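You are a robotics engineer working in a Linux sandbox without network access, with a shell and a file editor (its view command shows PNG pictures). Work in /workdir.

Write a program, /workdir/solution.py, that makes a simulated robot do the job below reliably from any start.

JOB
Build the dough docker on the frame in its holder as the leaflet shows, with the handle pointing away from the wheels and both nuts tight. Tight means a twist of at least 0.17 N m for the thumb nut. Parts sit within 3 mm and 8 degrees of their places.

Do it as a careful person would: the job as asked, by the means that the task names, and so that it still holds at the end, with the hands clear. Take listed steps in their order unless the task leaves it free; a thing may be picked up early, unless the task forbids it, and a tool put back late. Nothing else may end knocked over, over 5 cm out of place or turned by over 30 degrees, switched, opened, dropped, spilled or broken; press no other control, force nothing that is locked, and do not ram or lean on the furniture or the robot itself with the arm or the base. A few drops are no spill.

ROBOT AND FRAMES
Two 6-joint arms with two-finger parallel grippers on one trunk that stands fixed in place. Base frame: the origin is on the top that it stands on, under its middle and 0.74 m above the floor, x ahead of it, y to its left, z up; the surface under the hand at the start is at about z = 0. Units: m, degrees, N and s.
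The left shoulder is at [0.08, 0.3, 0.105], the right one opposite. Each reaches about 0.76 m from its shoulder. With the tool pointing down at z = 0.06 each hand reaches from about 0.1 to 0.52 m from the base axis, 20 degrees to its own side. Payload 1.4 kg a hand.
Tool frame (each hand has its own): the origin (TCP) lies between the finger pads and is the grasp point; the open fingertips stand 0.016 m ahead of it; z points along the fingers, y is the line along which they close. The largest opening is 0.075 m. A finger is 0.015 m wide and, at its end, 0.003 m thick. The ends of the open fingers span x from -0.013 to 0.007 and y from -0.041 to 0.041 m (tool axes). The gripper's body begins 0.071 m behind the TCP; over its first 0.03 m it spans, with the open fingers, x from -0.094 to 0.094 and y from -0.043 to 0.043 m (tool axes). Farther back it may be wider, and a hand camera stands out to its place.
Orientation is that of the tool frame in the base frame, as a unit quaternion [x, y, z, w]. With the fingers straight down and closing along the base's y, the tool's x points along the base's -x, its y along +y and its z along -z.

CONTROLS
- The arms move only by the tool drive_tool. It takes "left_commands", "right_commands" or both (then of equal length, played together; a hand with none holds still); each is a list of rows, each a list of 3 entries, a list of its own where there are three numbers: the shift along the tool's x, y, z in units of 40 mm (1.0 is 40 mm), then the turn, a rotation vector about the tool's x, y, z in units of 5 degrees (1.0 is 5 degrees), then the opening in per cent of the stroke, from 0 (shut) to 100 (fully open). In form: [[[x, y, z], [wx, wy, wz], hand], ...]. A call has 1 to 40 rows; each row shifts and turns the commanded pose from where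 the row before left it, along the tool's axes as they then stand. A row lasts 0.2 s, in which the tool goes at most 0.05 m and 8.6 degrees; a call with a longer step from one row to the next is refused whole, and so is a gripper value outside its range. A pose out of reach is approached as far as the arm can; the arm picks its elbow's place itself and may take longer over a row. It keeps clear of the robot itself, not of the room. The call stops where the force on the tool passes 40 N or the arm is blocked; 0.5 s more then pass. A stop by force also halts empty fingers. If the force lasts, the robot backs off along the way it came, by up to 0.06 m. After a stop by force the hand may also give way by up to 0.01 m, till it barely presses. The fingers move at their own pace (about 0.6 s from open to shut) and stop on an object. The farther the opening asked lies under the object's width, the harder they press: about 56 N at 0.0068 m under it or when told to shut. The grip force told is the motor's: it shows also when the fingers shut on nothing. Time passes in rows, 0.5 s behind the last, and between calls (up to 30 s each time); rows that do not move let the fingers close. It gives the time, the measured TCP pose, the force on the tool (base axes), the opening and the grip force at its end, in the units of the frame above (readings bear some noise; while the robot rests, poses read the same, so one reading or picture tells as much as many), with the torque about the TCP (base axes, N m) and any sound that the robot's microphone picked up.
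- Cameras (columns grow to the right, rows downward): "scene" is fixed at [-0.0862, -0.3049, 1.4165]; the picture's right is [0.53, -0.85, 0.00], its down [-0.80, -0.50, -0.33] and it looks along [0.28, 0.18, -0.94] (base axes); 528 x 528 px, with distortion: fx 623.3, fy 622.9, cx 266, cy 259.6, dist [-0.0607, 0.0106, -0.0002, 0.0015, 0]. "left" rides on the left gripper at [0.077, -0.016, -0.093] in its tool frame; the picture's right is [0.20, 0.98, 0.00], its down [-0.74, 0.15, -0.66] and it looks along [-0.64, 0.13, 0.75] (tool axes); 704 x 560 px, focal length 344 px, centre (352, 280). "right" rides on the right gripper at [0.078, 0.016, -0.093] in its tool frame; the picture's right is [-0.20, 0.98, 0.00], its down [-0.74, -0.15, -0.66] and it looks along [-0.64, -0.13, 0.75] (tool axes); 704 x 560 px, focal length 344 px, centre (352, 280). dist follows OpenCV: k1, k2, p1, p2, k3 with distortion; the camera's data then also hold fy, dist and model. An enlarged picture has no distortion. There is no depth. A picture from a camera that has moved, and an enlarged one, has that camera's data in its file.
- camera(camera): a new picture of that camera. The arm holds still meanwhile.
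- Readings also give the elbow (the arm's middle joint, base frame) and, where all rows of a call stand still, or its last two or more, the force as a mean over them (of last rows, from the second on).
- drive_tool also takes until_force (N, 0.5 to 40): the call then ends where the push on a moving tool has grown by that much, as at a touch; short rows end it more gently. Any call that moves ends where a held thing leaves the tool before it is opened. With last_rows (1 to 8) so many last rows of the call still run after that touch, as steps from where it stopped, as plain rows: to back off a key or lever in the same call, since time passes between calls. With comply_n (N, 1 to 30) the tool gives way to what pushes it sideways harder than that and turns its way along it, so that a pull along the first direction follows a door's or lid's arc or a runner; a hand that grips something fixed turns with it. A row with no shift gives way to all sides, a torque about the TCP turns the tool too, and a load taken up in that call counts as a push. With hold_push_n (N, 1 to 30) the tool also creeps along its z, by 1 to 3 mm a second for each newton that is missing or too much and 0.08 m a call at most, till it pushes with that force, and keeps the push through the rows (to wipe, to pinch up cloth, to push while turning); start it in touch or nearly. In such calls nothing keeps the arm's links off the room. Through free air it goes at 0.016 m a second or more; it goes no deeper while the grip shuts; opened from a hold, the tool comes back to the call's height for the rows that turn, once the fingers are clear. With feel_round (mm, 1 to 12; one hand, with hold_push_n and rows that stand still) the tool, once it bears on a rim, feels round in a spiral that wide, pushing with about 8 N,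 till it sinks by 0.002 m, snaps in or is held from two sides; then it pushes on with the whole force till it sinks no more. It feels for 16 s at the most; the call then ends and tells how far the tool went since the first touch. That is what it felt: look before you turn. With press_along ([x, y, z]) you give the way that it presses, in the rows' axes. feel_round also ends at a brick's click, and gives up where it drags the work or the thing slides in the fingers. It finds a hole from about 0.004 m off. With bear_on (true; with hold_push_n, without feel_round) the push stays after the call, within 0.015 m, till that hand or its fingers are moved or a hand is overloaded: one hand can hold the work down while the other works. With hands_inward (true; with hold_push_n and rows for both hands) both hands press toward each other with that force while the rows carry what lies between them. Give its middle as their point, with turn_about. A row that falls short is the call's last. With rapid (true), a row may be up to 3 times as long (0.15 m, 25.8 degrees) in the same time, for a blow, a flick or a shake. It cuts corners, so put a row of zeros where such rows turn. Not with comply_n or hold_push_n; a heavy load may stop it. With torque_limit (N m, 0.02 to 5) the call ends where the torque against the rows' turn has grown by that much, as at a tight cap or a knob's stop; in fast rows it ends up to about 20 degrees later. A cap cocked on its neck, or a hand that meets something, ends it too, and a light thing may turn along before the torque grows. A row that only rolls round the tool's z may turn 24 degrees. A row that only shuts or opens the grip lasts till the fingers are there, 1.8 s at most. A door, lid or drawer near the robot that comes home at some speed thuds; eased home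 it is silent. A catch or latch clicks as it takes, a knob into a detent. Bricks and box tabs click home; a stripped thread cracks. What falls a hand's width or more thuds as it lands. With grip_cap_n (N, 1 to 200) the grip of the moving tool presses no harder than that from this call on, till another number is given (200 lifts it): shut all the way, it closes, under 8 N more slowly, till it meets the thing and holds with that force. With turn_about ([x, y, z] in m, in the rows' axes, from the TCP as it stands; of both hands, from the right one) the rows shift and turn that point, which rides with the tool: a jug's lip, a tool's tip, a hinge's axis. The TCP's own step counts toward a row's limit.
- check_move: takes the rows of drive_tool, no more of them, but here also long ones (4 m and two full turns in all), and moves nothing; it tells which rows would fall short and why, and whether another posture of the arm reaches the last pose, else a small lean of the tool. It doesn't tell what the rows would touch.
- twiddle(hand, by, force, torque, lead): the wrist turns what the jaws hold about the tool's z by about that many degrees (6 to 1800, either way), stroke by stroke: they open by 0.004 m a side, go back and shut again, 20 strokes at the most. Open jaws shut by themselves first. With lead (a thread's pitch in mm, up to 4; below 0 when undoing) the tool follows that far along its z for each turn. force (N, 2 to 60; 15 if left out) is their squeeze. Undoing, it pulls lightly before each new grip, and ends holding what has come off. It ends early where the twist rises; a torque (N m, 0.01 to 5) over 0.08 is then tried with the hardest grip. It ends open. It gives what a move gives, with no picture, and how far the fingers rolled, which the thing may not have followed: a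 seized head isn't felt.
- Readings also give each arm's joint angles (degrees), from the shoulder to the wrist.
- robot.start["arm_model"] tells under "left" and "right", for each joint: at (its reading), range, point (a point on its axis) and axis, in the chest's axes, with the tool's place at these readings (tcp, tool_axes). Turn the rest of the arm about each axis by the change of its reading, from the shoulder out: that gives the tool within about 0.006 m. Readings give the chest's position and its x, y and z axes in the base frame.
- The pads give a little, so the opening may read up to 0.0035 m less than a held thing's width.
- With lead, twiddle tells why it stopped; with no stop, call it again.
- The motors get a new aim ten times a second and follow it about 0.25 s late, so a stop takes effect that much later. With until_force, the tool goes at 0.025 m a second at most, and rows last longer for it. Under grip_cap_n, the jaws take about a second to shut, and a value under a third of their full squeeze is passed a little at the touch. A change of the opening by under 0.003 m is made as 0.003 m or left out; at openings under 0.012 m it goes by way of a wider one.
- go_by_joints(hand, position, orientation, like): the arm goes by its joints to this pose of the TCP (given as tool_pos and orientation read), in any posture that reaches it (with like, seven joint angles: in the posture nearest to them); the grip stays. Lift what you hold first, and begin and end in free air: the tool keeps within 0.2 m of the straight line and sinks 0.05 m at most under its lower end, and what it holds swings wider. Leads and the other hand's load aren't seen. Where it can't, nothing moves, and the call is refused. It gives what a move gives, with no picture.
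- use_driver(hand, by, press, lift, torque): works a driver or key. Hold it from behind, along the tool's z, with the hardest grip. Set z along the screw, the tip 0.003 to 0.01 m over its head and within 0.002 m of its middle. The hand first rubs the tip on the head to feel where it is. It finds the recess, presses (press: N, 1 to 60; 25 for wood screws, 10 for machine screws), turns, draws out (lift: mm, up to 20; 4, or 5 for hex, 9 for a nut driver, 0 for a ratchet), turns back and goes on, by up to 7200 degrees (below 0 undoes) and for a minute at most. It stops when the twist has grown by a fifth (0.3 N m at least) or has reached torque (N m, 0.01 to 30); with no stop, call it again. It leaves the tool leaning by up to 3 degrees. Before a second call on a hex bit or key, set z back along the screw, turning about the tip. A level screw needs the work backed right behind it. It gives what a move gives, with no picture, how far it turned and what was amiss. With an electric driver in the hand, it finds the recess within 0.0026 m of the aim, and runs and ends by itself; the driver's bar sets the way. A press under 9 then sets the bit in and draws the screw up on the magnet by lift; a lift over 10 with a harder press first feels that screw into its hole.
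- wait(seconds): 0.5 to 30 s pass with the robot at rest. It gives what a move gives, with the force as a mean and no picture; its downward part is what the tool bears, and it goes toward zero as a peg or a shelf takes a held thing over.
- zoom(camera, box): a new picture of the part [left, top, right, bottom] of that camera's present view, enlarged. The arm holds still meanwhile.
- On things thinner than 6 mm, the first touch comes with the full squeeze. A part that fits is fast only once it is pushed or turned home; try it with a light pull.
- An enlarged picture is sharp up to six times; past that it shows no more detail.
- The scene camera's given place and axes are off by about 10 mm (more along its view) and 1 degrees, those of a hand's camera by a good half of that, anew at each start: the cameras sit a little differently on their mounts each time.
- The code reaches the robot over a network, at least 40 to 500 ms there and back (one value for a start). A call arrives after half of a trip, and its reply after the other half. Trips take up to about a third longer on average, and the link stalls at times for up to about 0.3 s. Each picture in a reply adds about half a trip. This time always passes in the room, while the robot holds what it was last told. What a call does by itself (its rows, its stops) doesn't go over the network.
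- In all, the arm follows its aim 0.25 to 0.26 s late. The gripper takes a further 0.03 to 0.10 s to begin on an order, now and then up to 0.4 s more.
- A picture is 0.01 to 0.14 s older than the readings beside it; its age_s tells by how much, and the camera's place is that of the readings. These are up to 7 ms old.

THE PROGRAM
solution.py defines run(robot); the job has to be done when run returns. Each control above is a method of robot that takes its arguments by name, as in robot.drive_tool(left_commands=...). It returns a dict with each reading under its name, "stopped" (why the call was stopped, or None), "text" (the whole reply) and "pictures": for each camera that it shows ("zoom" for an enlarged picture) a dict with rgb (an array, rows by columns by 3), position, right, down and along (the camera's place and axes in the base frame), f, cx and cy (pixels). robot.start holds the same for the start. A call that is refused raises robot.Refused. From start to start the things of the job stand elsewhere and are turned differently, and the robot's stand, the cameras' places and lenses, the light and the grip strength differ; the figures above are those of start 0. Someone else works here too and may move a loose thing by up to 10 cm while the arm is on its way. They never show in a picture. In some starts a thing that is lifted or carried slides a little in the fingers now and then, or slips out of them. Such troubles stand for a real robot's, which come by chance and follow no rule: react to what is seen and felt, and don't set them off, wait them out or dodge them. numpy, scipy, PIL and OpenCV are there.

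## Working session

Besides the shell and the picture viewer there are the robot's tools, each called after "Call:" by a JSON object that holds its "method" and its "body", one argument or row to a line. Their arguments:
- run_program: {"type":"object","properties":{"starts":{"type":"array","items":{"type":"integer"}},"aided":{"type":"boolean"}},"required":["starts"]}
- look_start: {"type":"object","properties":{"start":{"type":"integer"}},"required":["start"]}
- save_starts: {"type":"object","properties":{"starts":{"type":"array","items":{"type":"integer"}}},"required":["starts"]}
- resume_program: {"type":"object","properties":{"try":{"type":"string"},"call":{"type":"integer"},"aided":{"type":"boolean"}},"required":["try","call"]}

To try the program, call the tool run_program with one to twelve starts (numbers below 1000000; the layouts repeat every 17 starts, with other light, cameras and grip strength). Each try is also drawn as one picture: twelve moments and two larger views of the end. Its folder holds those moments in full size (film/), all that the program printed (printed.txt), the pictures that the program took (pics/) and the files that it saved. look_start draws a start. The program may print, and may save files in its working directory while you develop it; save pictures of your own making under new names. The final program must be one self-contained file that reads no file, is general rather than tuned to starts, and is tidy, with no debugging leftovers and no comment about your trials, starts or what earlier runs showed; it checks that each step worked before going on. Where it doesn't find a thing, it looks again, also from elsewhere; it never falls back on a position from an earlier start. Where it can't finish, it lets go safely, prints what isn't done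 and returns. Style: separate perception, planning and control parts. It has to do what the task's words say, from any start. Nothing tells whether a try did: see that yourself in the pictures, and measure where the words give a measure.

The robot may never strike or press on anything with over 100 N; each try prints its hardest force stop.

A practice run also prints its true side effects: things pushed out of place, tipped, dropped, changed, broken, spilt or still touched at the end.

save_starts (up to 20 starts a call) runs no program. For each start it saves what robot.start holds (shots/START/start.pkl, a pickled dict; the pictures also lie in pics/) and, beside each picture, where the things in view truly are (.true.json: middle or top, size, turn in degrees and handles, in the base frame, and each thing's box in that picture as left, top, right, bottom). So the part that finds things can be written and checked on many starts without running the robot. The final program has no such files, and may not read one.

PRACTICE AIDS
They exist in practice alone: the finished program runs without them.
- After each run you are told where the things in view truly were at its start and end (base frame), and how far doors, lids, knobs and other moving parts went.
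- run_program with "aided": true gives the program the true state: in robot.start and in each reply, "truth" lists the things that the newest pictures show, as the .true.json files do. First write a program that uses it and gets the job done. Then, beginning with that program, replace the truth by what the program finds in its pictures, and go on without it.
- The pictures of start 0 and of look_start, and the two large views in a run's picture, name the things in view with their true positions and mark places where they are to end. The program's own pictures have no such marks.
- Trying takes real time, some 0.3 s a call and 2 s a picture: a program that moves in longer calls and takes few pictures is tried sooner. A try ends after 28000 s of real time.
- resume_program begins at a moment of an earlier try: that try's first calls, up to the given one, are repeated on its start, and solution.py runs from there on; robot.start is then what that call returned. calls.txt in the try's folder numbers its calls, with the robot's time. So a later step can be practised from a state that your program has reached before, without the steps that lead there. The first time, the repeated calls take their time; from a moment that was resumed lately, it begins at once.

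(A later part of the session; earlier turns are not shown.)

```bash
cd /workdir/dev; ls; wc -l src/*; cat src/a_geometry.py src/b_shape.py src/c_things.py
```

```text
build.py
cache
campose.pkl
data7.py
dims.py
dv.py
ed.py
exp1.py
exp2.py
exp3.py
hook.py
kin0.py
lib0.py
lint.py
show.py
src
t1.py
t10.py
t11.py
t12.py
t13.py
t14.py
t15.py
t16.py
t17.py
t18.py
t19.py
t2.py
t20.py
t21.py
t22.py
t23.py
t24.py
t25.py
t26.py
t27.py
t28.py
t29.py
t3.py
t30.py
t31.py
t32.py
t33.py
t34.py
t35.py
t4.py
t5.py
t6.py
t7.py
t8.py
t9.py
x1.py
x2.py
x3.py
x4.py
x5.py
x6.py
x7.py
   113 src/a_geometry.py
   118 src/b_shape.py
   201 src/c_things.py
   189 src/d_fit.py
   221 src/e_arm.py
    60 src/f1_scene.py
    71 src/f2_sight.py
   172 src/f3_find.py
   383 src/g_plan.py
   177 src/h_hand.py
    49 src/i_crew.py
   125 src/j_survey.py
   145 src/k_pick.py
   234 src/l_mount.py
    56 src/m_job.py
  2314 total
import itertools
import re
from dataclasses import dataclass, field
from functools import lru_cache

import cv2
import numpy as np
from scipy.optimize import least_squares
from scipy.spatial import ConvexHull
from scipy.spatial.transform import Rotation

cv2.setNumThreads(1)

# =============================================================================
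# Geometry: poses are 4 x 4 matrices in metres, angles are in degrees
# =============================================================================
MM = 1e-3
UP = np.array([0.0, 0.0, 1.0])


def unit(v):
    return v / np.maximum(np.linalg.norm(v, axis=-1, keepdims=True), 1e-12)


def wrap(angle, period=360.0):
    return (angle + period / 2) % period - period / 2


def direction(angle):
    """Level unit vector with that heading."""
    a = np.radians(angle)
    return np.stack([np.cos(a), np.sin(a), np.zeros_like(a)], axis=-1)


def heading_of(v):
    return np.degrees(np.arctan2(v[..., 1], v[..., 0]))


def angle_between(a, b):
    return np.degrees(np.arccos(np.clip(np.sum(unit(a) * unit(b), axis=-1), -1, 1)))


def pose(position=(0, 0, 0), rotation=np.eye(3)):
    T = np.eye(4)
    T[:3, :3], T[:3, 3] = rotation, position
    return T


def turn(rotation_vector):
    return Rotation.from_rotvec(np.radians(rotation_vector)).as_matrix()


def turn_vector(rotation):
    return np.degrees(Rotation.from_matrix(rotation).as_rotvec())


def upright(position, yaw=0.0):
    return pose(position, turn(UP * yaw))


def inverse(T):
    return pose(-T[:3, :3].T @ T[:3, 3], T[:3, :3].T)


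def carried(T, points):
    return np.asarray(points) @ T[:3, :3].T + T[:3, 3]


def shifted(T, shift):
    return pose(T[:3, 3] + shift, T[:3, :3])


def raised(T, height):
    return shifted(T, UP * height)


def turned_about(T, point, rotation):
    return pose(point + rotation @ (T[:3, 3] - point), rotation @ T[:3, :3])


def shortest_turn(a, b):
    """The least rotation that takes direction a to direction b."""
    return turn(unit(np.cross(a, b)) * angle_between(a, b))


def blend(A, B, share):
    rotation = A[:3, :3] @ turn(share * turn_vector(A[:3, :3].T @ B[:3, :3]))
    return pose(A[:3, 3] + share * (B[:3, 3] - A[:3, 3]), rotation)


def distance(A, B):
    return float(np.linalg.norm(A[:3, 3] - B[:3, 3]))


def turn_between(A, B):
    return float(np.linalg.norm(turn_vector(A[:3, :3].T @ B[:3, :3])))


def yaw_of(T):
    return float(heading_of(T[:3, 0]))


def lean_of(T):
    return float(angle_between(T[:3, 2], UP))


def spun_about_z(T, angle):
    return T @ upright((0, 0, 0), angle)


def box_corners(low, high):
    return np.array(list(itertools.product(*zip(low, high))), float)


# =============================================================================
# Perception: edge models of the things
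# =============================================================================
class Shape:
    """The edges of a rigid thing, and the convex solids that can hide edges.

    It is built in millimetres and kept in metres.
    """

    def __init__(self):
        self.creases = np.zeros((0, 4, 3))   # point, tangent, normals of both faces
        self.rods = np.zeros((0, 8))         # point on the axis, axis, radius, taper
        self.solids = []                     # rows of outward normal and offset

    def crease(self, points, tangents, face_a, face_b):
        rows = np.stack(np.broadcast_arrays(points * MM, tangents, face_a, face_b), axis=1)
        self.creases = np.concatenate([self.creases, rows])

    def line(self, a, b, face_a, face_b, step=1.5):
        a, b = np.array(a, float), np.array(b, float)
        count = max(2, round(np.linalg.norm(b - a) / step))
        shares = (np.arange(count)[:, None] + 0.5) / count
        self.crease(a + shares * (b - a), unit(b - a), np.array(face_a, float), np.array(face_b, float))

    def rod(self, a, b, radius_a, radius_b, step=1.5):
        """A cylinder or cone, whose outline depends on where it is seen from."""
        a, b = np.array(a, float), np.array(b, float)
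        length = np.linalg.norm(b - a)
        count = max(2, round(length / step))
        shares = (np.arange(count)[:, None] + 0.5) / count
        rows = np.hstack([(a + shares * (b - a)) * MM, np.tile(unit(b - a), (count, 1)),
                          (radius_a + shares * (radius_b - radius_a)) * MM,
                          np.full((count, 1), (radius_b - radius_a) / length)])
        self.rods = np.concatenate([self.rods, rows])

    def solid(self, corners):
        planes = ConvexHull(np.asarray(corners) * MM).equations
        self.solids.append(np.unique(planes.round(7), axis=0))

    def drum(self, radius, bottom, top, centre=(0, 0, 0)):
        rim = centre + radius * direction(np.arange(0, 360, 22.5))
        self.solid(np.vstack([rim + UP * bottom, rim + UP * top]))

    def lathe(self, profile, step=1.5):
        """A turned surface about z; its (radius, height) corners run up the outside and in over the top."""
        profile = np.array(profile, float)
        runs = unit(np.diff(profile, axis=0))
        for corner, before, after in zip(profile[1:-1], runs[:-1], runs[1:]):
            out = direction(np.linspace(0, 360, max(16, round(6.3 * corner[0] / step)), endpoint=False))
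            self.crease(corner[0] * out + UP * corner[1], np.cross(UP, out),
                        before[1] * out - before[0] * UP, after[1] * out - after[0] * UP)
        for low, high in zip(profile[:-1], profile[1:]):
            if high[1] - low[1] > 2:
                self.rod(UP * low[1], UP * high[1], low[0], high[0], step)

    def block(self, low, high, step=1.5, rounding=0.0):
        """A box; its rounded edges lie a little inside the sharp ones."""
        for along in range(3):
            i, j = (along + 1) % 3, (along + 2) % 3
            for si, sj in itertools.product((-1, 1), repeat=2):
                a, b = np.array(low, float), np.array(high, float)
                a[i] = b[i] = (high if si > 0 else low)[i] - 0.3 * si * rounding
                a[j] = b[j] = (high if sj > 0 else low)[j] - 0.3 * sj * rounding
                self.line(a, b, si * np.eye(3)[i], sj * np.eye(3)[j], step)
        self.solid(box_corners(np.add(low, 0.3 * rounding), np.subtract(high, 0.3 * rounding)))

    def add(self, other, T=np.eye(4), edges=True):
        """Takes in another shape at pose T; without its edges it only hides things."""
        R, p = T[:3, :3], T[:3, 3]
        if edges:
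            creases = other.creases @ R.T
            creases[:, 0] += p
            rods = np.hstack([carried(T, other.rods[:, :3]), other.rods[:, 3:6] @ R.T, other.rods[:, 6:]])
            self.creases = np.concatenate([self.creases, creases])
            self.rods = np.concatenate([self.rods, rods])
        for planes in other.solids:
            normals = planes[:, :3] @ R.T
            self.solids.append(np.column_stack([normals, planes[:, 3] - normals @ p]))
        return self

    def edges(self, eye):
        """Points and tangents of all edges for that eye, and which of them face it."""
        points, tangents, face_a, face_b = self.creases.transpose(1, 0, 2)
        sight = unit(eye - points)
        facing = np.maximum(np.sum(face_a * sight, 1), np.sum(face_b * sight, 1)) > 0.02
        centre, axis, radius, taper = np.split(self.rods, [3, 6, 7], axis=1)
        along = np.sum((eye - centre) * axis, 1, keepdims=True)
        across = eye - centre - along * axis
        cosine = (radius + taper * along) / np.linalg.norm(across, axis=1, keepdims=True)
        across, sine = unit(across), np.sqrt(np.clip(1 - cosine ** 2, 0, 1))
        points, tangents, facing = [points], [tangents], [facing]
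        for side in (-1, 1):
            out = cosine * across + side * sine * np.cross(axis, across)
            points.append(centre + radius * out)
            tangents.append(unit(axis + taper * out))
            facing.append(np.abs(cosine[:, 0]) < 0.9)
        return np.concatenate(points), np.concatenate(tangents), np.concatenate(facing)

    def hides(self, points, eye):
        """Which of the points lie behind one of the solids."""
        hidden = np.zeros(len(points), bool)
        for planes in self.solids:
            start = points @ planes[:, :3].T + planes[:, 3] + 0.25 * MM
            rate = (eye - points) @ planes[:, :3].T
            crossing = -start / np.where(np.abs(rate) < 1e-12, 1e-12, rate)
            enter = np.where(rate < 0, crossing, 0.0).max(1)
            leave = np.where(rate >= 0, crossing, 1.0).min(1)
            hidden |= np.maximum(enter, 0) < np.minimum(leave, 1)
        return hidden

    def outline(self, eye):
        """Points and tangents of the edges that the eye sees."""
        points, tangents, facing = self.edges(eye)
        points, tangents = points[facing], tangents[facing]
        seen = ~self.hides(points, eye)
        return points[seen], tangents[seen]

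# =============================================================================
# The things of the job (millimetres); each stands on its origin, its bore along z
# =============================================================================
ROUND_POST, SQUARE_POST = -26.0, 26.0     # along the frame's x
PLATE_TOP, SHOULDER, STUD_TOP = 21.0, 133.0, 150.0
REST_HEIGHT = 12.0                        # of the block that the top link lies on
LEAFLET_WIDTH, LEAFLET_LENGTH, LEAFLET_LEAN = 420.0, 325.0, 36.0


@dataclass(frozen=True)
class Solid:
    """What the planner keeps clear of: a box whose sides are widened by a radius."""
    pose: np.ndarray
    half: np.ndarray
    radius: float = 0.0

    def at(self, T):
        return Solid(T @ self.pose, self.half, self.radius)

    def distances(self, points):
        out = np.abs((points - self.pose[:3, 3]) @ self.pose[:3, :3]) - self.half
        side = np.hypot(np.maximum(out[..., 0], 0), np.maximum(out[..., 1], 0)) - self.radius
        ends = out[..., 2]
        return np.hypot(np.maximum(side, 0), np.maximum(ends, 0)) + np.minimum(np.maximum(side, ends), 0)


def box(low, high):
    return Solid(pose(np.add(low, high) / 2 * MM), np.subtract(high, low) / 2 * MM)


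def cylinder(radius, bottom, top, x=0.0):
    return Solid(pose((x * MM, 0, (bottom + top) / 2 * MM)), UP * (top - bottom) / 2 * MM, radius * MM)


def tube_shape(radius, height, bore, chamfer=0.8):
    shape = Shape()
    shape.lathe([(0, 0), (radius - chamfer, 0), (radius, chamfer), (radius, height - chamfer),
                 (radius - chamfer, height), (bore + chamfer, height), (bore, height - chamfer), (bore, 0)], 1.2)
    shape.drum(radius - 0.4, 0, height - chamfer)
    return shape


def wheel_shape(spikes=True):
    shape = tube_shape(17.95, 14, 6.25)
    for out in direction(np.arange(0.0, 360 * spikes, 36)):
        side = np.cross(UP, out)
        shape.rod(18.5 * out + 7 * UP, 27.2 * out + 7 * UP, 2.46, 1.47, 2)
        shape.line(28 * out + 7 * UP - 0.6 * side, 28 * out + 7 * UP + 0.6 * side, UP, out)
    return shape


def nut_shape():
    shape = Shape()
    shape.lathe([(0, 0), (7.85, 0), (8.25, 0.4), (8.25, 5), (10.8, 5), (11.4, 5.6), (11.4, 5.7)], 0.9)
    shape.lathe([(11.4, 16), (11.4, 16.1), (10.7, 16.8), (3.85, 16.8), (3.05, 16), (3.05, 0)], 0.9)
    shape.rod(6 * UP, 15.5 * UP, 11.8, 11.8, 0.9)
    shape.drum(11.4, 5.3, 16.1)
    shape.drum(8, 0.3, 5.3)
    return shape


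def handle_shape():
    shape = Shape()
    shape.block((-13.85, -13, 0), (17.8, 13, 26), 1.2, 1.5)
    for out in direction(np.arange(0.0, 360, 90)):
        side = 4.5 * np.cross(UP, out)
        shape.line(4.9 * out - side + 26 * UP, 4.9 * out + side + 26 * UP, UP, UP, 0.8)
    wood = Shape()
    wood.lathe([(11.3, 18), (12.85, 19.5), (12.85, 121.8), (10.8, 123.9), (0, 123.9)], 2)
    wood.drum(12.5, 19.5, 121.8)
    return shape.add(wood, pose(13 * MM * UP, turn([0, 90, 0])))


def link_shape():
    shape = Shape()
    shape.block((-40, -14, 0), (40, 14, 8), 1.5, 0.4)
    hole = Shape()
    hole.lathe([(4.6, 8), (3.6, 8), (3.6, 0)], 0.8)
    for x in (ROUND_POST, SQUARE_POST):
        shape.add(hole, pose((x * MM, 0, 0)))
    return shape


def frame_shape():
    shape = Shape()
    shape.block((-39.85, -13.85, 13), (39.85, 13.85, 20.8), 2)
    shape.block((SQUARE_POST - 4.1, -4.1, PLATE_TOP), (SQUARE_POST + 4.1, 4.1, SHOULDER - 0.3), 1.5, 1.3)
    post = Shape()
    post.lathe([(5.91, PLATE_TOP), (5.91, SHOULDER - 1.3), (4.7, SHOULDER - 0.1), (2.93, SHOULDER - 0.1),
                (2.93, SHOULDER)], 1.5)
    post.drum(5.9, PLATE_TOP, SHOULDER - 1.3)
    shape.add(post, pose((ROUND_POST * MM, 0, 0)))
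    stud = Shape()
    stud.lathe([(2.92, SHOULDER + 0.5), (2.9, STUD_TOP - 1), (1.9, STUD_TOP), (0, STUD_TOP)], 0.8)
    stud.drum(2.9, SHOULDER, STUD_TOP - 1)
    for x in (ROUND_POST, SQUARE_POST):
        shape.add(stud, pose((x * MM, 0, 0)))
    return shape


def holder_shape():
    shape = Shape()
    shape.block((-65.15, -40.15, 0), (65.15, 40.15, 20.25), 3, 1)
    return shape


@lru_cache(maxsize=32)
def finger_shape(opening):
    """Both fingers in the tool's axes at that opening (mm)."""
    shape = Shape()
    x, y, z = np.eye(3)
    for out in (y, -y):
        def at(*corner):
            return corner[0] * x + (opening / 2 + corner[1]) * out + corner[2] * z
        shape.line(at(7, 1.8, 15), at(7.7, 6.4, -13.3), x, out, 1)
        shape.line(at(7.7, 6.4, -13.3), at(8.2, 20.5, -48), x, out, 1.5)
        shape.line(at(7, 0, 15), at(7.7, 0.4, -13.3), x, -out, 1)
        shape.line(at(7.7, 0.4, -13.3), at(8.2, 2.5, -48), x, -out, 3)
        shape.line(at(-7.4, 0, 16), at(6, 0, 16), -out, z, 1)
        shape.line(at(-7.4, 0, 15.5), at(-40, 1, -25), -out, -x, 1.5)
        shape.line(at(6.7, 0.6, 15.7), at(6.7, 1.2, 15.7), x, z, 0.4)
        knee = [(7.7, 0.6, -13.3), (7.7, 6.4, -13.3), (-30, 0.8, -13.3), (-30, 6.4, -13.3)]
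        shape.solid([at(*c) for c in knee + [(7, 0, 16), (7, 1.8, 16), (-7.4, 0, 16), (-7.4, 1.8, 16)]])
        shape.solid([at(*c) for c in knee + [(8.2, 2.8, -48), (8.2, 20.5, -48), (-55, 4.5, -48), (-55, 20.5, -48)]])
    shape.solid(box_corners((-95, -55, -90), (12, 55, -48)))
    return shape


@dataclass(frozen=True, eq=False)
class Kind:
    name: str
    shape: Shape
    tint: str
    length: float
    height: float
    width: float          # where the fingers take it
    solids: tuple
    spin: float           # the least turn about z that leaves it alike; 0 if any does
    sites: tuple          # where it is taken: x of the grip, height of the fingers' lowest corner, cost


WHEEL = Kind("wheel", wheel_shape(), "white", 40, 14, 36, (cylinder(18, 0, 14), cylinder(28.5, 4.5, 9.5)), 36,
             ((0, 7.0, 0),))
RING = Kind("spacer ring", tube_shape(11.45, 10, 6.3), "green", 23, 10, 23, (cylinder(11.5, 0, 10),), 0,
            ((0, 1.8, 0), (0, 4.0, 4)))
SLEEVE = Kind("sleeve", tube_shape(11.4, 43, 5.95), "black", 30, 43, 23, (cylinder(11.5, 0, 43),), 0,
              ((0, 16.0, 0), (0, 28.0, 0)))
NUT = Kind("thumb nut", nut_shape(), "red", 24, 17, 23.5, (cylinder(12, 0, 17),), 0, ((0, 4.0, 0),))
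HANDLE = Kind("handle", handle_shape(), "wood", 138, 26, 26, (box((-14, -13, 0), (124, 13, 26)),), 360,
              ((2, 5.0, 0), (2, 13.0, 1), (32, 3.0, 2), (48, 3.0, 3)))
LINK = Kind("top link", link_shape(), "any", 80, 8, 28, (box((-40, -14, 0), (40, 14, 8)),), 180, ((0, 1.5, 0),))
STOCK = {WHEEL: 5, RING: 4, SLEEVE: 2, HANDLE: 1, LINK: 1, NUT: 2}

FRAME, HOLDER = frame_shape(), holder_shape()
FRAME_IN_HOLDER = Shape().add(FRAME).add(HOLDER)
HUB = wheel_shape(spikes=False)


@dataclass(eq=False)
class Thing:
    kind: Kind
    pose: np.ndarray

    @property
    def middle(self):
        return carried(self.pose, self.kind.solids[0].pose[:3, 3])

    def solids(self):
        return [solid.at(self.pose) for solid in self.kind.solids]

    def gap_to(self, point):
        return min(solid.distances(point) for solid in self.solids())


@dataclass(frozen=True)
class Step:
    """One step of the leaflet: the part, and where its origin ends on the frame."""
    kind: Kind
    x: float
    z: float

    @property
    def seat(self):
        return pose((self.x * MM, 0, self.z * MM))

    def __str__(self):
        place = {ROUND_POST: "the round post", SQUARE_POST: "the square post"}.get(self.x, "both studs")
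        return f"{self.kind.name} on {place}, {self.z - PLATE_TOP:.0f} mm up"


def leaflet_steps():
    steps = []
    for x, kinds in ((ROUND_POST, [WHEEL] + [RING, WHEEL] * 4), (SQUARE_POST, [SLEEVE, HANDLE, SLEEVE])):
        z = PLATE_TOP
        for kind in kinds:
            steps.append(Step(kind, x, z))
            z += kind.height
    return steps + [Step(LINK, 0.0, SHOULDER)] + [Step(NUT, x, SHOULDER + LINK.height)
                                                  for x in (ROUND_POST, SQUARE_POST)]
```

```bash
cd /workdir/dev; cat src/g_plan.py
```

```text
# =============================================================================
# Planning: what the arms must keep clear of
# =============================================================================
TABLE = box((-2000, -2000, -500), (2000, 2000, 0))
TRUNK = cylinder(58, 0, 900)
HEADROOM = 22 * MM        # kept over the table on the way, for parts that lie where they are not expected


@lru_cache(maxsize=32)
def finger_balls(opening):
    """Balls (x, y, z, radius) that fill both fingers at that opening (mm), in the tool's axes."""
    balls = []
    for z in (14, 10, 6, 2, -3, -8, -14, -21, -30, -41):
        thickness = np.interp(z, (-48, -13.3, 16), (20.5, 6.4, 1.8))
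        radius = max(thickness / 2, 2.0)
        front = np.interp(z, (-48, -25, 16), (-58, -40, -7.4))
        for x in np.linspace(front + radius, 7.2 - radius, round((7.2 - front) / (2.4 * radius)) + 1):
            balls += [(x, side * (opening + thickness) / 2, z, radius) for side in (-1, 1)]
    return np.array(balls) * MM


def gripper_balls(arm):
    camera = arm.read_mount[:3, 3] / MM
    balls = [(x, y, -69, 17) for x in (-80, -55, -30, -5) for y in (-36, -12, 12, 36)]
    balls += [(-44, 0, -105, 32), (-44, 0, -140, 32), (-44, 0, -170, 42)]
    balls += [(*camera, 17), (*(camera + (9, 0, -22)), 20)]
    balls += [(*(camera + share * ((-20, 0, -125) - camera)), 8) for share in (0.3, 0.5, 0.7)]
    return np.array(balls) * MM


def part_balls(kind, hold):
    """Balls that fill a held part, in the tool's axes."""
    low, high = np.array(kind.solids[-1].half), kind.height * MM
    radius = min(high, kind.width * MM) / 2
    reach = np.maximum(low[:2] + kind.solids[-1].radius - radius, 0)
    spots = [np.linspace(-r, r, round(2 * r / radius) + 1) for r in (*reach, high / 2 - radius)]
    centres = np.array(list(itertools.product(*spots)))
    if kind.solids[-1].radius:
        centres[:, :2] *= np.minimum(1, reach[0] / (np.linalg.norm(centres[:, :2], axis=1, keepdims=True) + 1e-9))
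    centres = carried(hold, centres + kind.solids[-1].pose[:3, 3])
    return np.column_stack([centres, np.full(len(centres), radius)])


def rod_between(a, b, radius):
    return Solid(pose((a + b) / 2, shortest_turn(UP, b - a)), UP * (np.linalg.norm(b - a) / 2 + 0.6 * radius), radius)


def arm_solids(arm, joints):
    shoulder, elbow, knuckle, wrist = arm.bones(joints)
    tool = arm.tool(joints)
    return [rod_between(shoulder, elbow, 0.04), rod_between(elbow, knuckle, 0.06), rod_between(knuckle, wrist, 0.045),
            box((-100, -60, -170), (15, 60, 16)).at(tool), box((0, -35, -130), (95, 35, -75)).at(tool)]


def foot_solids(arm, berth):
    """An arm's foot, with a berth (mm) round it."""
    place = pose((*arm.base[:2], 0))
    plate = Solid(place, np.array([40, 102, 8 + berth]) * MM, berth * MM)
    return [cylinder(max(45, 20 + berth), 0, 135 + berth).at(place), plate]


def gaps(balls, solids, horizon=0.03):
    """For each stack of balls (n, m, 4) the least gap to any of the solids, up to the horizon."""
    least = np.full(len(balls), horizon)
    if not len(balls):
        return least
    middle = balls[..., :3].mean(1)
    extent = (np.linalg.norm(balls[..., :3] - middle[:, None], axis=-1) + balls[..., 3]).max(1)
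    for solid in solids:
        near = np.flatnonzero(solid.distances(middle) < extent + horizon)
        if len(near):
            least[near] = np.minimum(least[near], (solid.distances(balls[near, :, :3]) - balls[near, :, 3]).min(1))
    return least


def placed(balls, poses):
    centres = balls[:, :3] @ poses[:, :3, :3].transpose(0, 2, 1) + poses[:, None, :3, 3]
    return np.concatenate([centres, np.broadcast_to(balls[:, 3:], centres.shape[:2] + (1,))], axis=-1)


def balls_along(a, b, shares, radius):
    centres = a[:, None] + np.array(shares)[:, None] * (b - a)[:, None]
    return np.concatenate([centres, np.full(centres.shape[:2] + (1,), radius)], axis=-1)


class Room:
    """The free room of one arm, with the other arm at the given joint angles; shunned poses have failed before."""

    def __init__(self, arm, scene, other, other_joints, shunned=()):
        self.arm, self.scene, self.shunned = arm, scene, shunned
        self.far = scene.furniture() + [TRUNK] + foot_solids(other, 10) + arm_solids(other, other_joints)
        self.fixed = self.far + foot_solids(arm, 10) + scene.fixtures()
        self.berths = foot_solids(other, 70) + foot_solids(arm, 28)     # where the robot may refuse to go

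    def things(self, but=None):
        return [solid for thing in self.scene.things() if thing is not but for solid in thing.solids()]

    def body_gap(self, joints, tools, solids):
        shoulder, elbow, knuckle, wrist = self.arm.bones(joints)
        gripper = placed(gripper_balls(self.arm), tools)
        upper_arm = balls_along(shoulder, elbow, (0.3, 0.55, 0.8, 1.0), 0.042)
        forearm = np.concatenate([balls_along(elbow, knuckle, (0.25, 0.5, 0.75, 1.0), 0.045),
                                  balls_along(knuckle, wrist, (0.5,), 0.042)], axis=1)
        hand = np.concatenate([gripper, placed(np.array([(0, 0, -0.01, 0.045)]), tools)], axis=1)
        offsets, along = hand[..., :3] - shoulder[:, None], unit(elbow - shoulder)[:, None]
        offsets -= np.clip(np.sum(offsets * along, -1, keepdims=True), 0, UPPER_ARM) * along
        own = np.min(np.linalg.norm(offsets, axis=-1) - hand[..., 3], axis=1) - 0.036
        return np.min([gaps(gripper, solids), gaps(forearm, solids), gaps(upper_arm, self.far), own], axis=0)

    def gap(self, joints, opening, load=None):
        """The least gap of the whole arm, and of the balls that it carries, to anything."""
        tools = self.arm.tool(joints)
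        balls = finger_balls(round(opening)) if load is None else np.vstack([finger_balls(round(opening)), load])
        solids = self.fixed + self.things() + [TABLE.at(pose(UP * HEADROOM))]
        return np.minimum(self.body_gap(joints, tools, solids), gaps(placed(balls, tools), solids))

    def cost(self, tools, opening, target=None):
        """How awkward each pose is, with the fingers round the target; infinite where it can't be taken."""
        shape, tools = tools.shape[:-2], tools.reshape(-1, 4, 4)
        joints = self.arm.joints_for(tools)
        slack = self.arm.slack(joints)
        cost = np.full(len(tools), np.inf)
        for T in self.shunned:
            alike = np.sum(tools[:, :3, :3] * T[:3, :3], axis=(1, 2)) > 1 + 2 * np.cos(np.radians(9))
            slack[alike & (np.linalg.norm(tools[:, :3, 3] - T[:3, 3], axis=1) < 0.025)] = 0
        good = np.flatnonzero(slack > 3)
        solids = self.fixed + self.things(but=target)
        body = self.body_gap(joints[good], tools[good], solids + [TABLE] + (target.solids() if target else [])) / MM
        good, body = good[body > 3], body[body > 3]
        balls = placed(finger_balls(round(opening)), tools[good])
        fingers, floor = gaps(balls, solids) / MM, gaps(balls, [TABLE]) / MM
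        berth = sum(np.maximum(10 - gaps(placed(part, tools[good]), self.berths) / MM, 0)
                    for part in (gripper_balls(self.arm), finger_balls(round(opening))))
        awkward = (np.maximum(1 - slack[good] / 12, 0) ** 2 * 6 + np.maximum(1 - body / 15, 0) ** 2 * 8 + 0.3 * berth
                   + np.maximum(1 - fingers / 8, 0) ** 2 * 6 + (joints[good, 4] / 60) ** 2 + (joints[good, 5] / 110) ** 2)
        cost[good] = np.where((fingers > 1.2) & (floor > 1.2), awkward, np.inf)
        return cost.reshape(shape)

    def routes(self, start, goal, opening, load=None):
        """Joint angles to pass through from start to goal, clear of everything: all such ways, the best first."""
        if self.arm.slack(goal) < 0:
            return
        ends = self.arm.tool(np.array([start, goal]))[:, :3, 3]
        end_gaps = self.gap(np.array([start, goal]), opening, load)
        known = {}

        def free(a, b, margin):
            key = (a.tobytes(), b.tobytes(), margin)
            if key not in known:
                joints = np.linspace(a, b, int(np.abs(b - a).max() / 1.5) + 3)
                away = np.linalg.norm(self.arm.tool(joints)[:, None, :3, 3] - ends, axis=-1)
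                needed = np.minimum(margin, (end_gaps - 1.5 * MM + 0.25 * away).min(1))
                known[key] = bool(np.all(self.gap(joints, opening, load) >= needed))
            return known[key]

        outs, ins = self.stopovers(start), self.stopovers(goal)
        ways = [[]] + [[via] for via in outs + ins] + [[a, b] for a in outs for b in ins]
        ways = sorted(([start, *way, goal] for way in ways),
                      key=lambda way: np.abs(np.diff(way, axis=0)).max(1).sum() + 8 * len(way))
        for margin in (22 * MM, 10 * MM):
            for way in ways:
                if all(free(a, b, margin) for a, b in zip(way[:1] + way[-2:0:-1], way[1:2] + way[:1:-1])):
                    yield way[1:]

    def stopovers(self, joints):
        """Postures above this one and nearer to the shoulder."""
        T = self.arm.tool(joints)
        inward = unit((self.arm.base - T[:3, 3]) * (1, 1, 0))
        poses = [shifted(T, UP * up + inward * back) for up in (0.03, 0.07, 0.13) for back in (0, 0.07)]
        poses += [shifted(T, UP * up + inward * 0.16) for up in (0.04, 0.11)]
        poses += [tool_pose((*self.arm.base[:2], 0) + reach * direction(joints[0]) + UP * height, joints[0], 35)
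                  for reach, height in ((0.27, 0.13), (0.27, 0.25), (0.38, 0.23))]
        return [via for via in self.arm.joints_for(np.array(poses)) if self.arm.slack(via) > 2]


# =============================================================================
# Planning: grasps
# =============================================================================
HOVER = 40 * MM           # above a grasp, where the hand looks before it goes down
APPROACH = 22.0           # mm of a part's underside above the studs, where the hand looks before it goes down
FINGER_PLAY = 14.0        # mm by which the fingers open wider than the part
RELEASE_PLAY = 8.0
REGRIP = 5.0              # the cost of setting a part down and taking it again


@lru_cache(maxsize=8)
def grips(kind):
    """Tool poses in the part's axes that take it between the fingertips, and what each costs."""
    poses, costs = [], []
    for (x, height, cost), heading, tilt in itertools.product(kind.sites, (0, 180), range(-50, 61, 5)):
        if heading and kind.spin < 360:
            continue
        R = tool_pose((0, 0, 0), heading, tilt)[:3, :3]
        lowest = R @ (np.copysign(7.0, tilt), 0, 16)
        lead = np.interp(tilt, (-25, 25), (-1, 1)) * (7.5 if kind is WHEEL else 5.5 if height < 4.5 else 3.5)
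        over = R @ (lead, 0, 16)
        poses.append(pose(np.array([x - over[0], 0, height - lowest[2]]) * MM, R))
        costs.append(cost + ((tilt - 32) / 20) ** 2 + (20 if kind is WHEEL and not 25 <= abs(tilt) <= 60 else 0))
    return np.array(poses), np.array(costs)


def spins(step, finest=10):
    return np.array([upright((0, 0, 0), angle) for angle in np.arange(0, 360, step or finest)])


@dataclass
class Transfer:
    """How a part is taken from where it lies, and where it is taken to."""
    arm: Arm
    thing: Thing
    grip: np.ndarray      # the tool in the part's axes
    pick: np.ndarray      # the tool where it takes the part
    stop: np.ndarray      # where the part is set down for a better grip; None if it goes straight to its seat
    cost: float


def lifted(poses, heights):
    poses = np.repeat(poses[..., None, :, :], len(heights), axis=-3)
    poses[..., 2, 3] += heights
    return poses


def likenesses(thing):
    """The poses of a part that cannot be told from its own, and that do not stand on their heads."""
    poses = thing.pose @ spins(thing.kind.spin)
    if thing.kind is not NUT:
        poses = np.concatenate([poses, poses @ pose(UP * thing.kind.height * MM, turn([180, 0, 0]))])
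    return poses[poses[:, 2, 2] > min(-0.5, poses[:, 2, 2].max() - 0.1)]


def pick_costs(room, thing):
    """For each grip on a part, the best tool pose and its cost."""
    kind = thing.kind
    poses, costs = grips(kind)
    tools = likenesses(thing)[None] @ poses[:, None]
    cost = room.cost(tools, kind.width + FINGER_PLAY, thing) + 100 * tools[..., 2, 1] ** 2
    fine = np.isfinite(cost)
    cost[fine] += 0.3 * room.cost(lifted(tools[fine], [HOVER / 2, HOVER]), kind.width + FINGER_PLAY, thing).sum(1)
    return tools[np.arange(len(poses)), cost.argmin(1)], cost.min(1) + costs / 2


def free_descent(room, step, tools):
    """How far above its seat (m) each grip must let the part go, and how awkward the way there is."""
    top = STUD_TOP + APPROACH - step.z
    worst, left = np.zeros(len(tools)), np.full(len(tools), np.inf)
    going = np.arange(len(tools))
    for height in np.linspace(top, 1.5, int(top / 7) + 2):
        cost = room.cost(lifted(tools[going], [height * MM])[:, 0], step.kind.width + RELEASE_PLAY)
        if step.z + height > SHOULDER - min(step.kind.height, 20) - 8:
            worst[going] = np.maximum(worst[going], cost)
        going = going[cost < worst[going] + 4]
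        left[going] = height * MM
    return left, worst


def stroke_lengths(cost):
    """From the costs of headings all round, how far the hand can turn clockwise from each."""
    easy = cost < 7
    lengths, going = np.zeros(cost.shape), easy
    for back in range(1, cost.shape[-1]):
        going = going & np.roll(easy, back, axis=-1)
        lengths += going * 360 / cost.shape[-1]
    return lengths


def mount_costs(room, step, poses):
    """For each of these grips, the best pose of the seated part and its cost."""
    kind = step.kind
    seats = room.scene.frame @ step.seat @ spins(kind.spin if kind.spin > 90 else 0)
    left, worst = free_descent(room, step, (seats[None] @ poses[:, None]).reshape(-1, 4, 4))
    cost = (worst + (left / 0.035) ** 2).reshape(len(poses), -1)
    if kind in (HANDLE, LINK, NUT):
        cost = np.where(left.reshape(cost.shape) < 2 * MM, cost, np.inf)
    if kind is NUT:
        cost = cost / 2 + (240 / (stroke_lengths(cost) + 1e-3)) ** 2
    return seats[cost.argmin(1)], cost.min(1)


def spare_places(room, kind):
    """Clear places on the table, in reach of both arms, where a part may be set down."""
    grid = np.array([(x, y, 0.01) for x in np.arange(0.18, 0.43, 0.02) for y in np.arange(-0.4, 0.41, 0.02)])
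    clear = np.min([solid.distances(grid) for solid in room.fixed + room.things()], axis=0)
    middle = kind.solids[0].pose[:3, 3] * (1, 1, 0)
    places = []
    for _ in range(6):
        spot = grid[np.argmax(np.minimum(clear, 0.11) - 0.08 * np.abs(grid[:, 1]))] * (1, 1, 0)
        clear[np.linalg.norm(grid - spot, axis=1) < 0.1] = 0
        places += [pose(spot) @ spin @ pose(-middle) for spin in spins(30 if kind.spin > 90 else 360)
                   if kind.spin <= 90 or yaw_of(spin) % 360 < kind.spin]
    solids = room.fixed + room.things()
    return [T for T in places if gaps(part_balls(kind, T)[None], solids)[0] > 15 * MM]


def resting_places(room, kind, grip):
    """Poses at which a part that is held by that grip can be set down, the handiest first."""
    places = np.array([T @ spin for T in spare_places(room, kind) for spin in spins(kind.spin, 30)]).reshape(-1, 4, 4)
    cost = room.cost(places @ grip, kind.width + FINGER_PLAY)
    return places[np.argsort(cost)[:np.isfinite(cost).sum()]]


def plan_transfer(rooms, things, step):
    """The next move of one of these parts: to its seat, or to where a grip for that can be had."""
    poses, costs = grips(step.kind)
    mounting = np.array([mount_costs(room, step, poses)[1] for room in rooms]) + costs / 2

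    def table(stops):
        return map(np.array, zip(*[zip(*[pick_costs(room, stop) for room in rooms]) for stop in stops]))

    def cheapest(total):
        return np.unravel_index(total.argmin(), total.shape), total.min()

    picks, picking = table(things)
    (i, a, k), cost = cheapest(picking + mounting)
    best = Transfer(rooms[a].arm, things[i], poses[k], picks[i, a, k], None, cost)
    stops = [Thing(step.kind, T) for T in spare_places(rooms[0], step.kind)] if cost > REGRIP + mounting.min() else []
    if stops:
        puts, putting = table(stops)
        rest = (putting + mounting).min((1, 2))
        hops = (putting[:, None] + putting[None]).min((2, 3)) + REGRIP
        for _ in range(2):
            rest = np.minimum(rest, (hops + rest).min(1))
        (i, j, a, k), cost = cheapest(picking[:, None] + (putting + rest[:, None, None])[None] + REGRIP)
        if cost < best.cost:
            best = Transfer(rooms[a].arm, things[i], poses[k], picks[i, a, k], puts[j, a, k] @ inverse(poses[k]), cost)
    return best if np.isfinite(best.cost) else None



# =============================================================================
# Planning: places to wait and to look from
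# =============================================================================
def parking(arm):
    swing = 75 * arm.outward
    return tool_pose(np.append(arm.base[:2], 0.22) + 0.22 * direction(swing), swing, 30)


def lookouts(room, point, across):
    """Poses from which the camera sees the point from well aside of that heading, the best first."""
    choices = np.array(list(itertools.product(range(-130, 131, 10), (0.14, 0.19, 0.24), (30, 40, 50))))
    tools = np.array([tool_pose(point - back * direction(heading) + 0.03 * UP, heading, tilt)
                      for heading, back, tilt in choices])
    cost = room.cost(tools, MAX_OPENING) + 10 * choices[:, 1] + 8 * np.cos(np.radians(choices[:, 0] - across)) ** 2
    fine = np.flatnonzero(np.isfinite(cost))
    fine = fine[room.gap(room.arm.joints_for(tools[fine]), MAX_OPENING) > 25 * MM]
    return tools[fine[np.argsort(cost[fine])]]


def clearness(reach):
    """The chance that a part is made out from that far."""
    return np.clip((MAP_RANGE - reach) / 0.3, 0, 0.85)


def likely_places(rooms, near):
    """For each point of the table's map, the odds that a part lost near that point, or never seen, lies there."""
    odds = 0.004 * np.max([np.linalg.norm(MAP_POINTS - room.arm.base, axis=-1) < 0.66 for room in rooms], axis=0)
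    if near is not None:
        odds += (1 + (np.linalg.norm((MAP_POINTS - near)[..., :2], axis=-1) / 0.13) ** 2) ** -2.5
    return odds * (np.min([solid.distances(MAP_POINTS) for solid in rooms[0].fixed], axis=0) > 0)


def overlooks(room, odds):
    """Poses from which the camera sees the table, each with the share of the odds that it covers."""
    arm, cover = room.arm, room.scene.cover()
    tools = np.array([tool_pose(np.append(arm.base[:2], height) + reach * direction(swing), swing + aside, tilt)
                      for swing in range(-100, 101, 20) for aside in (-70, -35, 0, 35, 70)
                      for reach, height, tilt in ((0.18, 0.14, 0), (0.26, 0.17, 0), (0.34, 0.18, 15), (0.42, 0.19, 25),
                                                  (0.5, 0.18, 30))])
    tools = tools[np.isfinite(room.cost(tools, 0))]
    tools = tools[room.gap(arm.joints_for(tools), 0) > 25 * MM]
    marks = np.searchsorted(np.cumsum(odds), (np.arange(200) + 0.5) / 200 * odds.sum())
    points = MAP_POINTS.reshape(-1, 3)[marks]
    views = []
    for T in tools:
        camera = T @ arm.camera_in_tool
        local = carried(inverse(camera), points)
        chance = clearness(np.linalg.norm(local, axis=1)) * arm.lens.contains(arm.lens.project(local), 30)
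        seen = np.flatnonzero(chance)
        hidden = (finger_shape(0).hides(carried(inverse(T), points[seen]), arm.camera_in_tool[:3, 3])
                  | cover.hides(points[seen], camera[:3, 3]))
        views.append((chance[seen[~hidden]].sum() / len(points), T))
    return views
```

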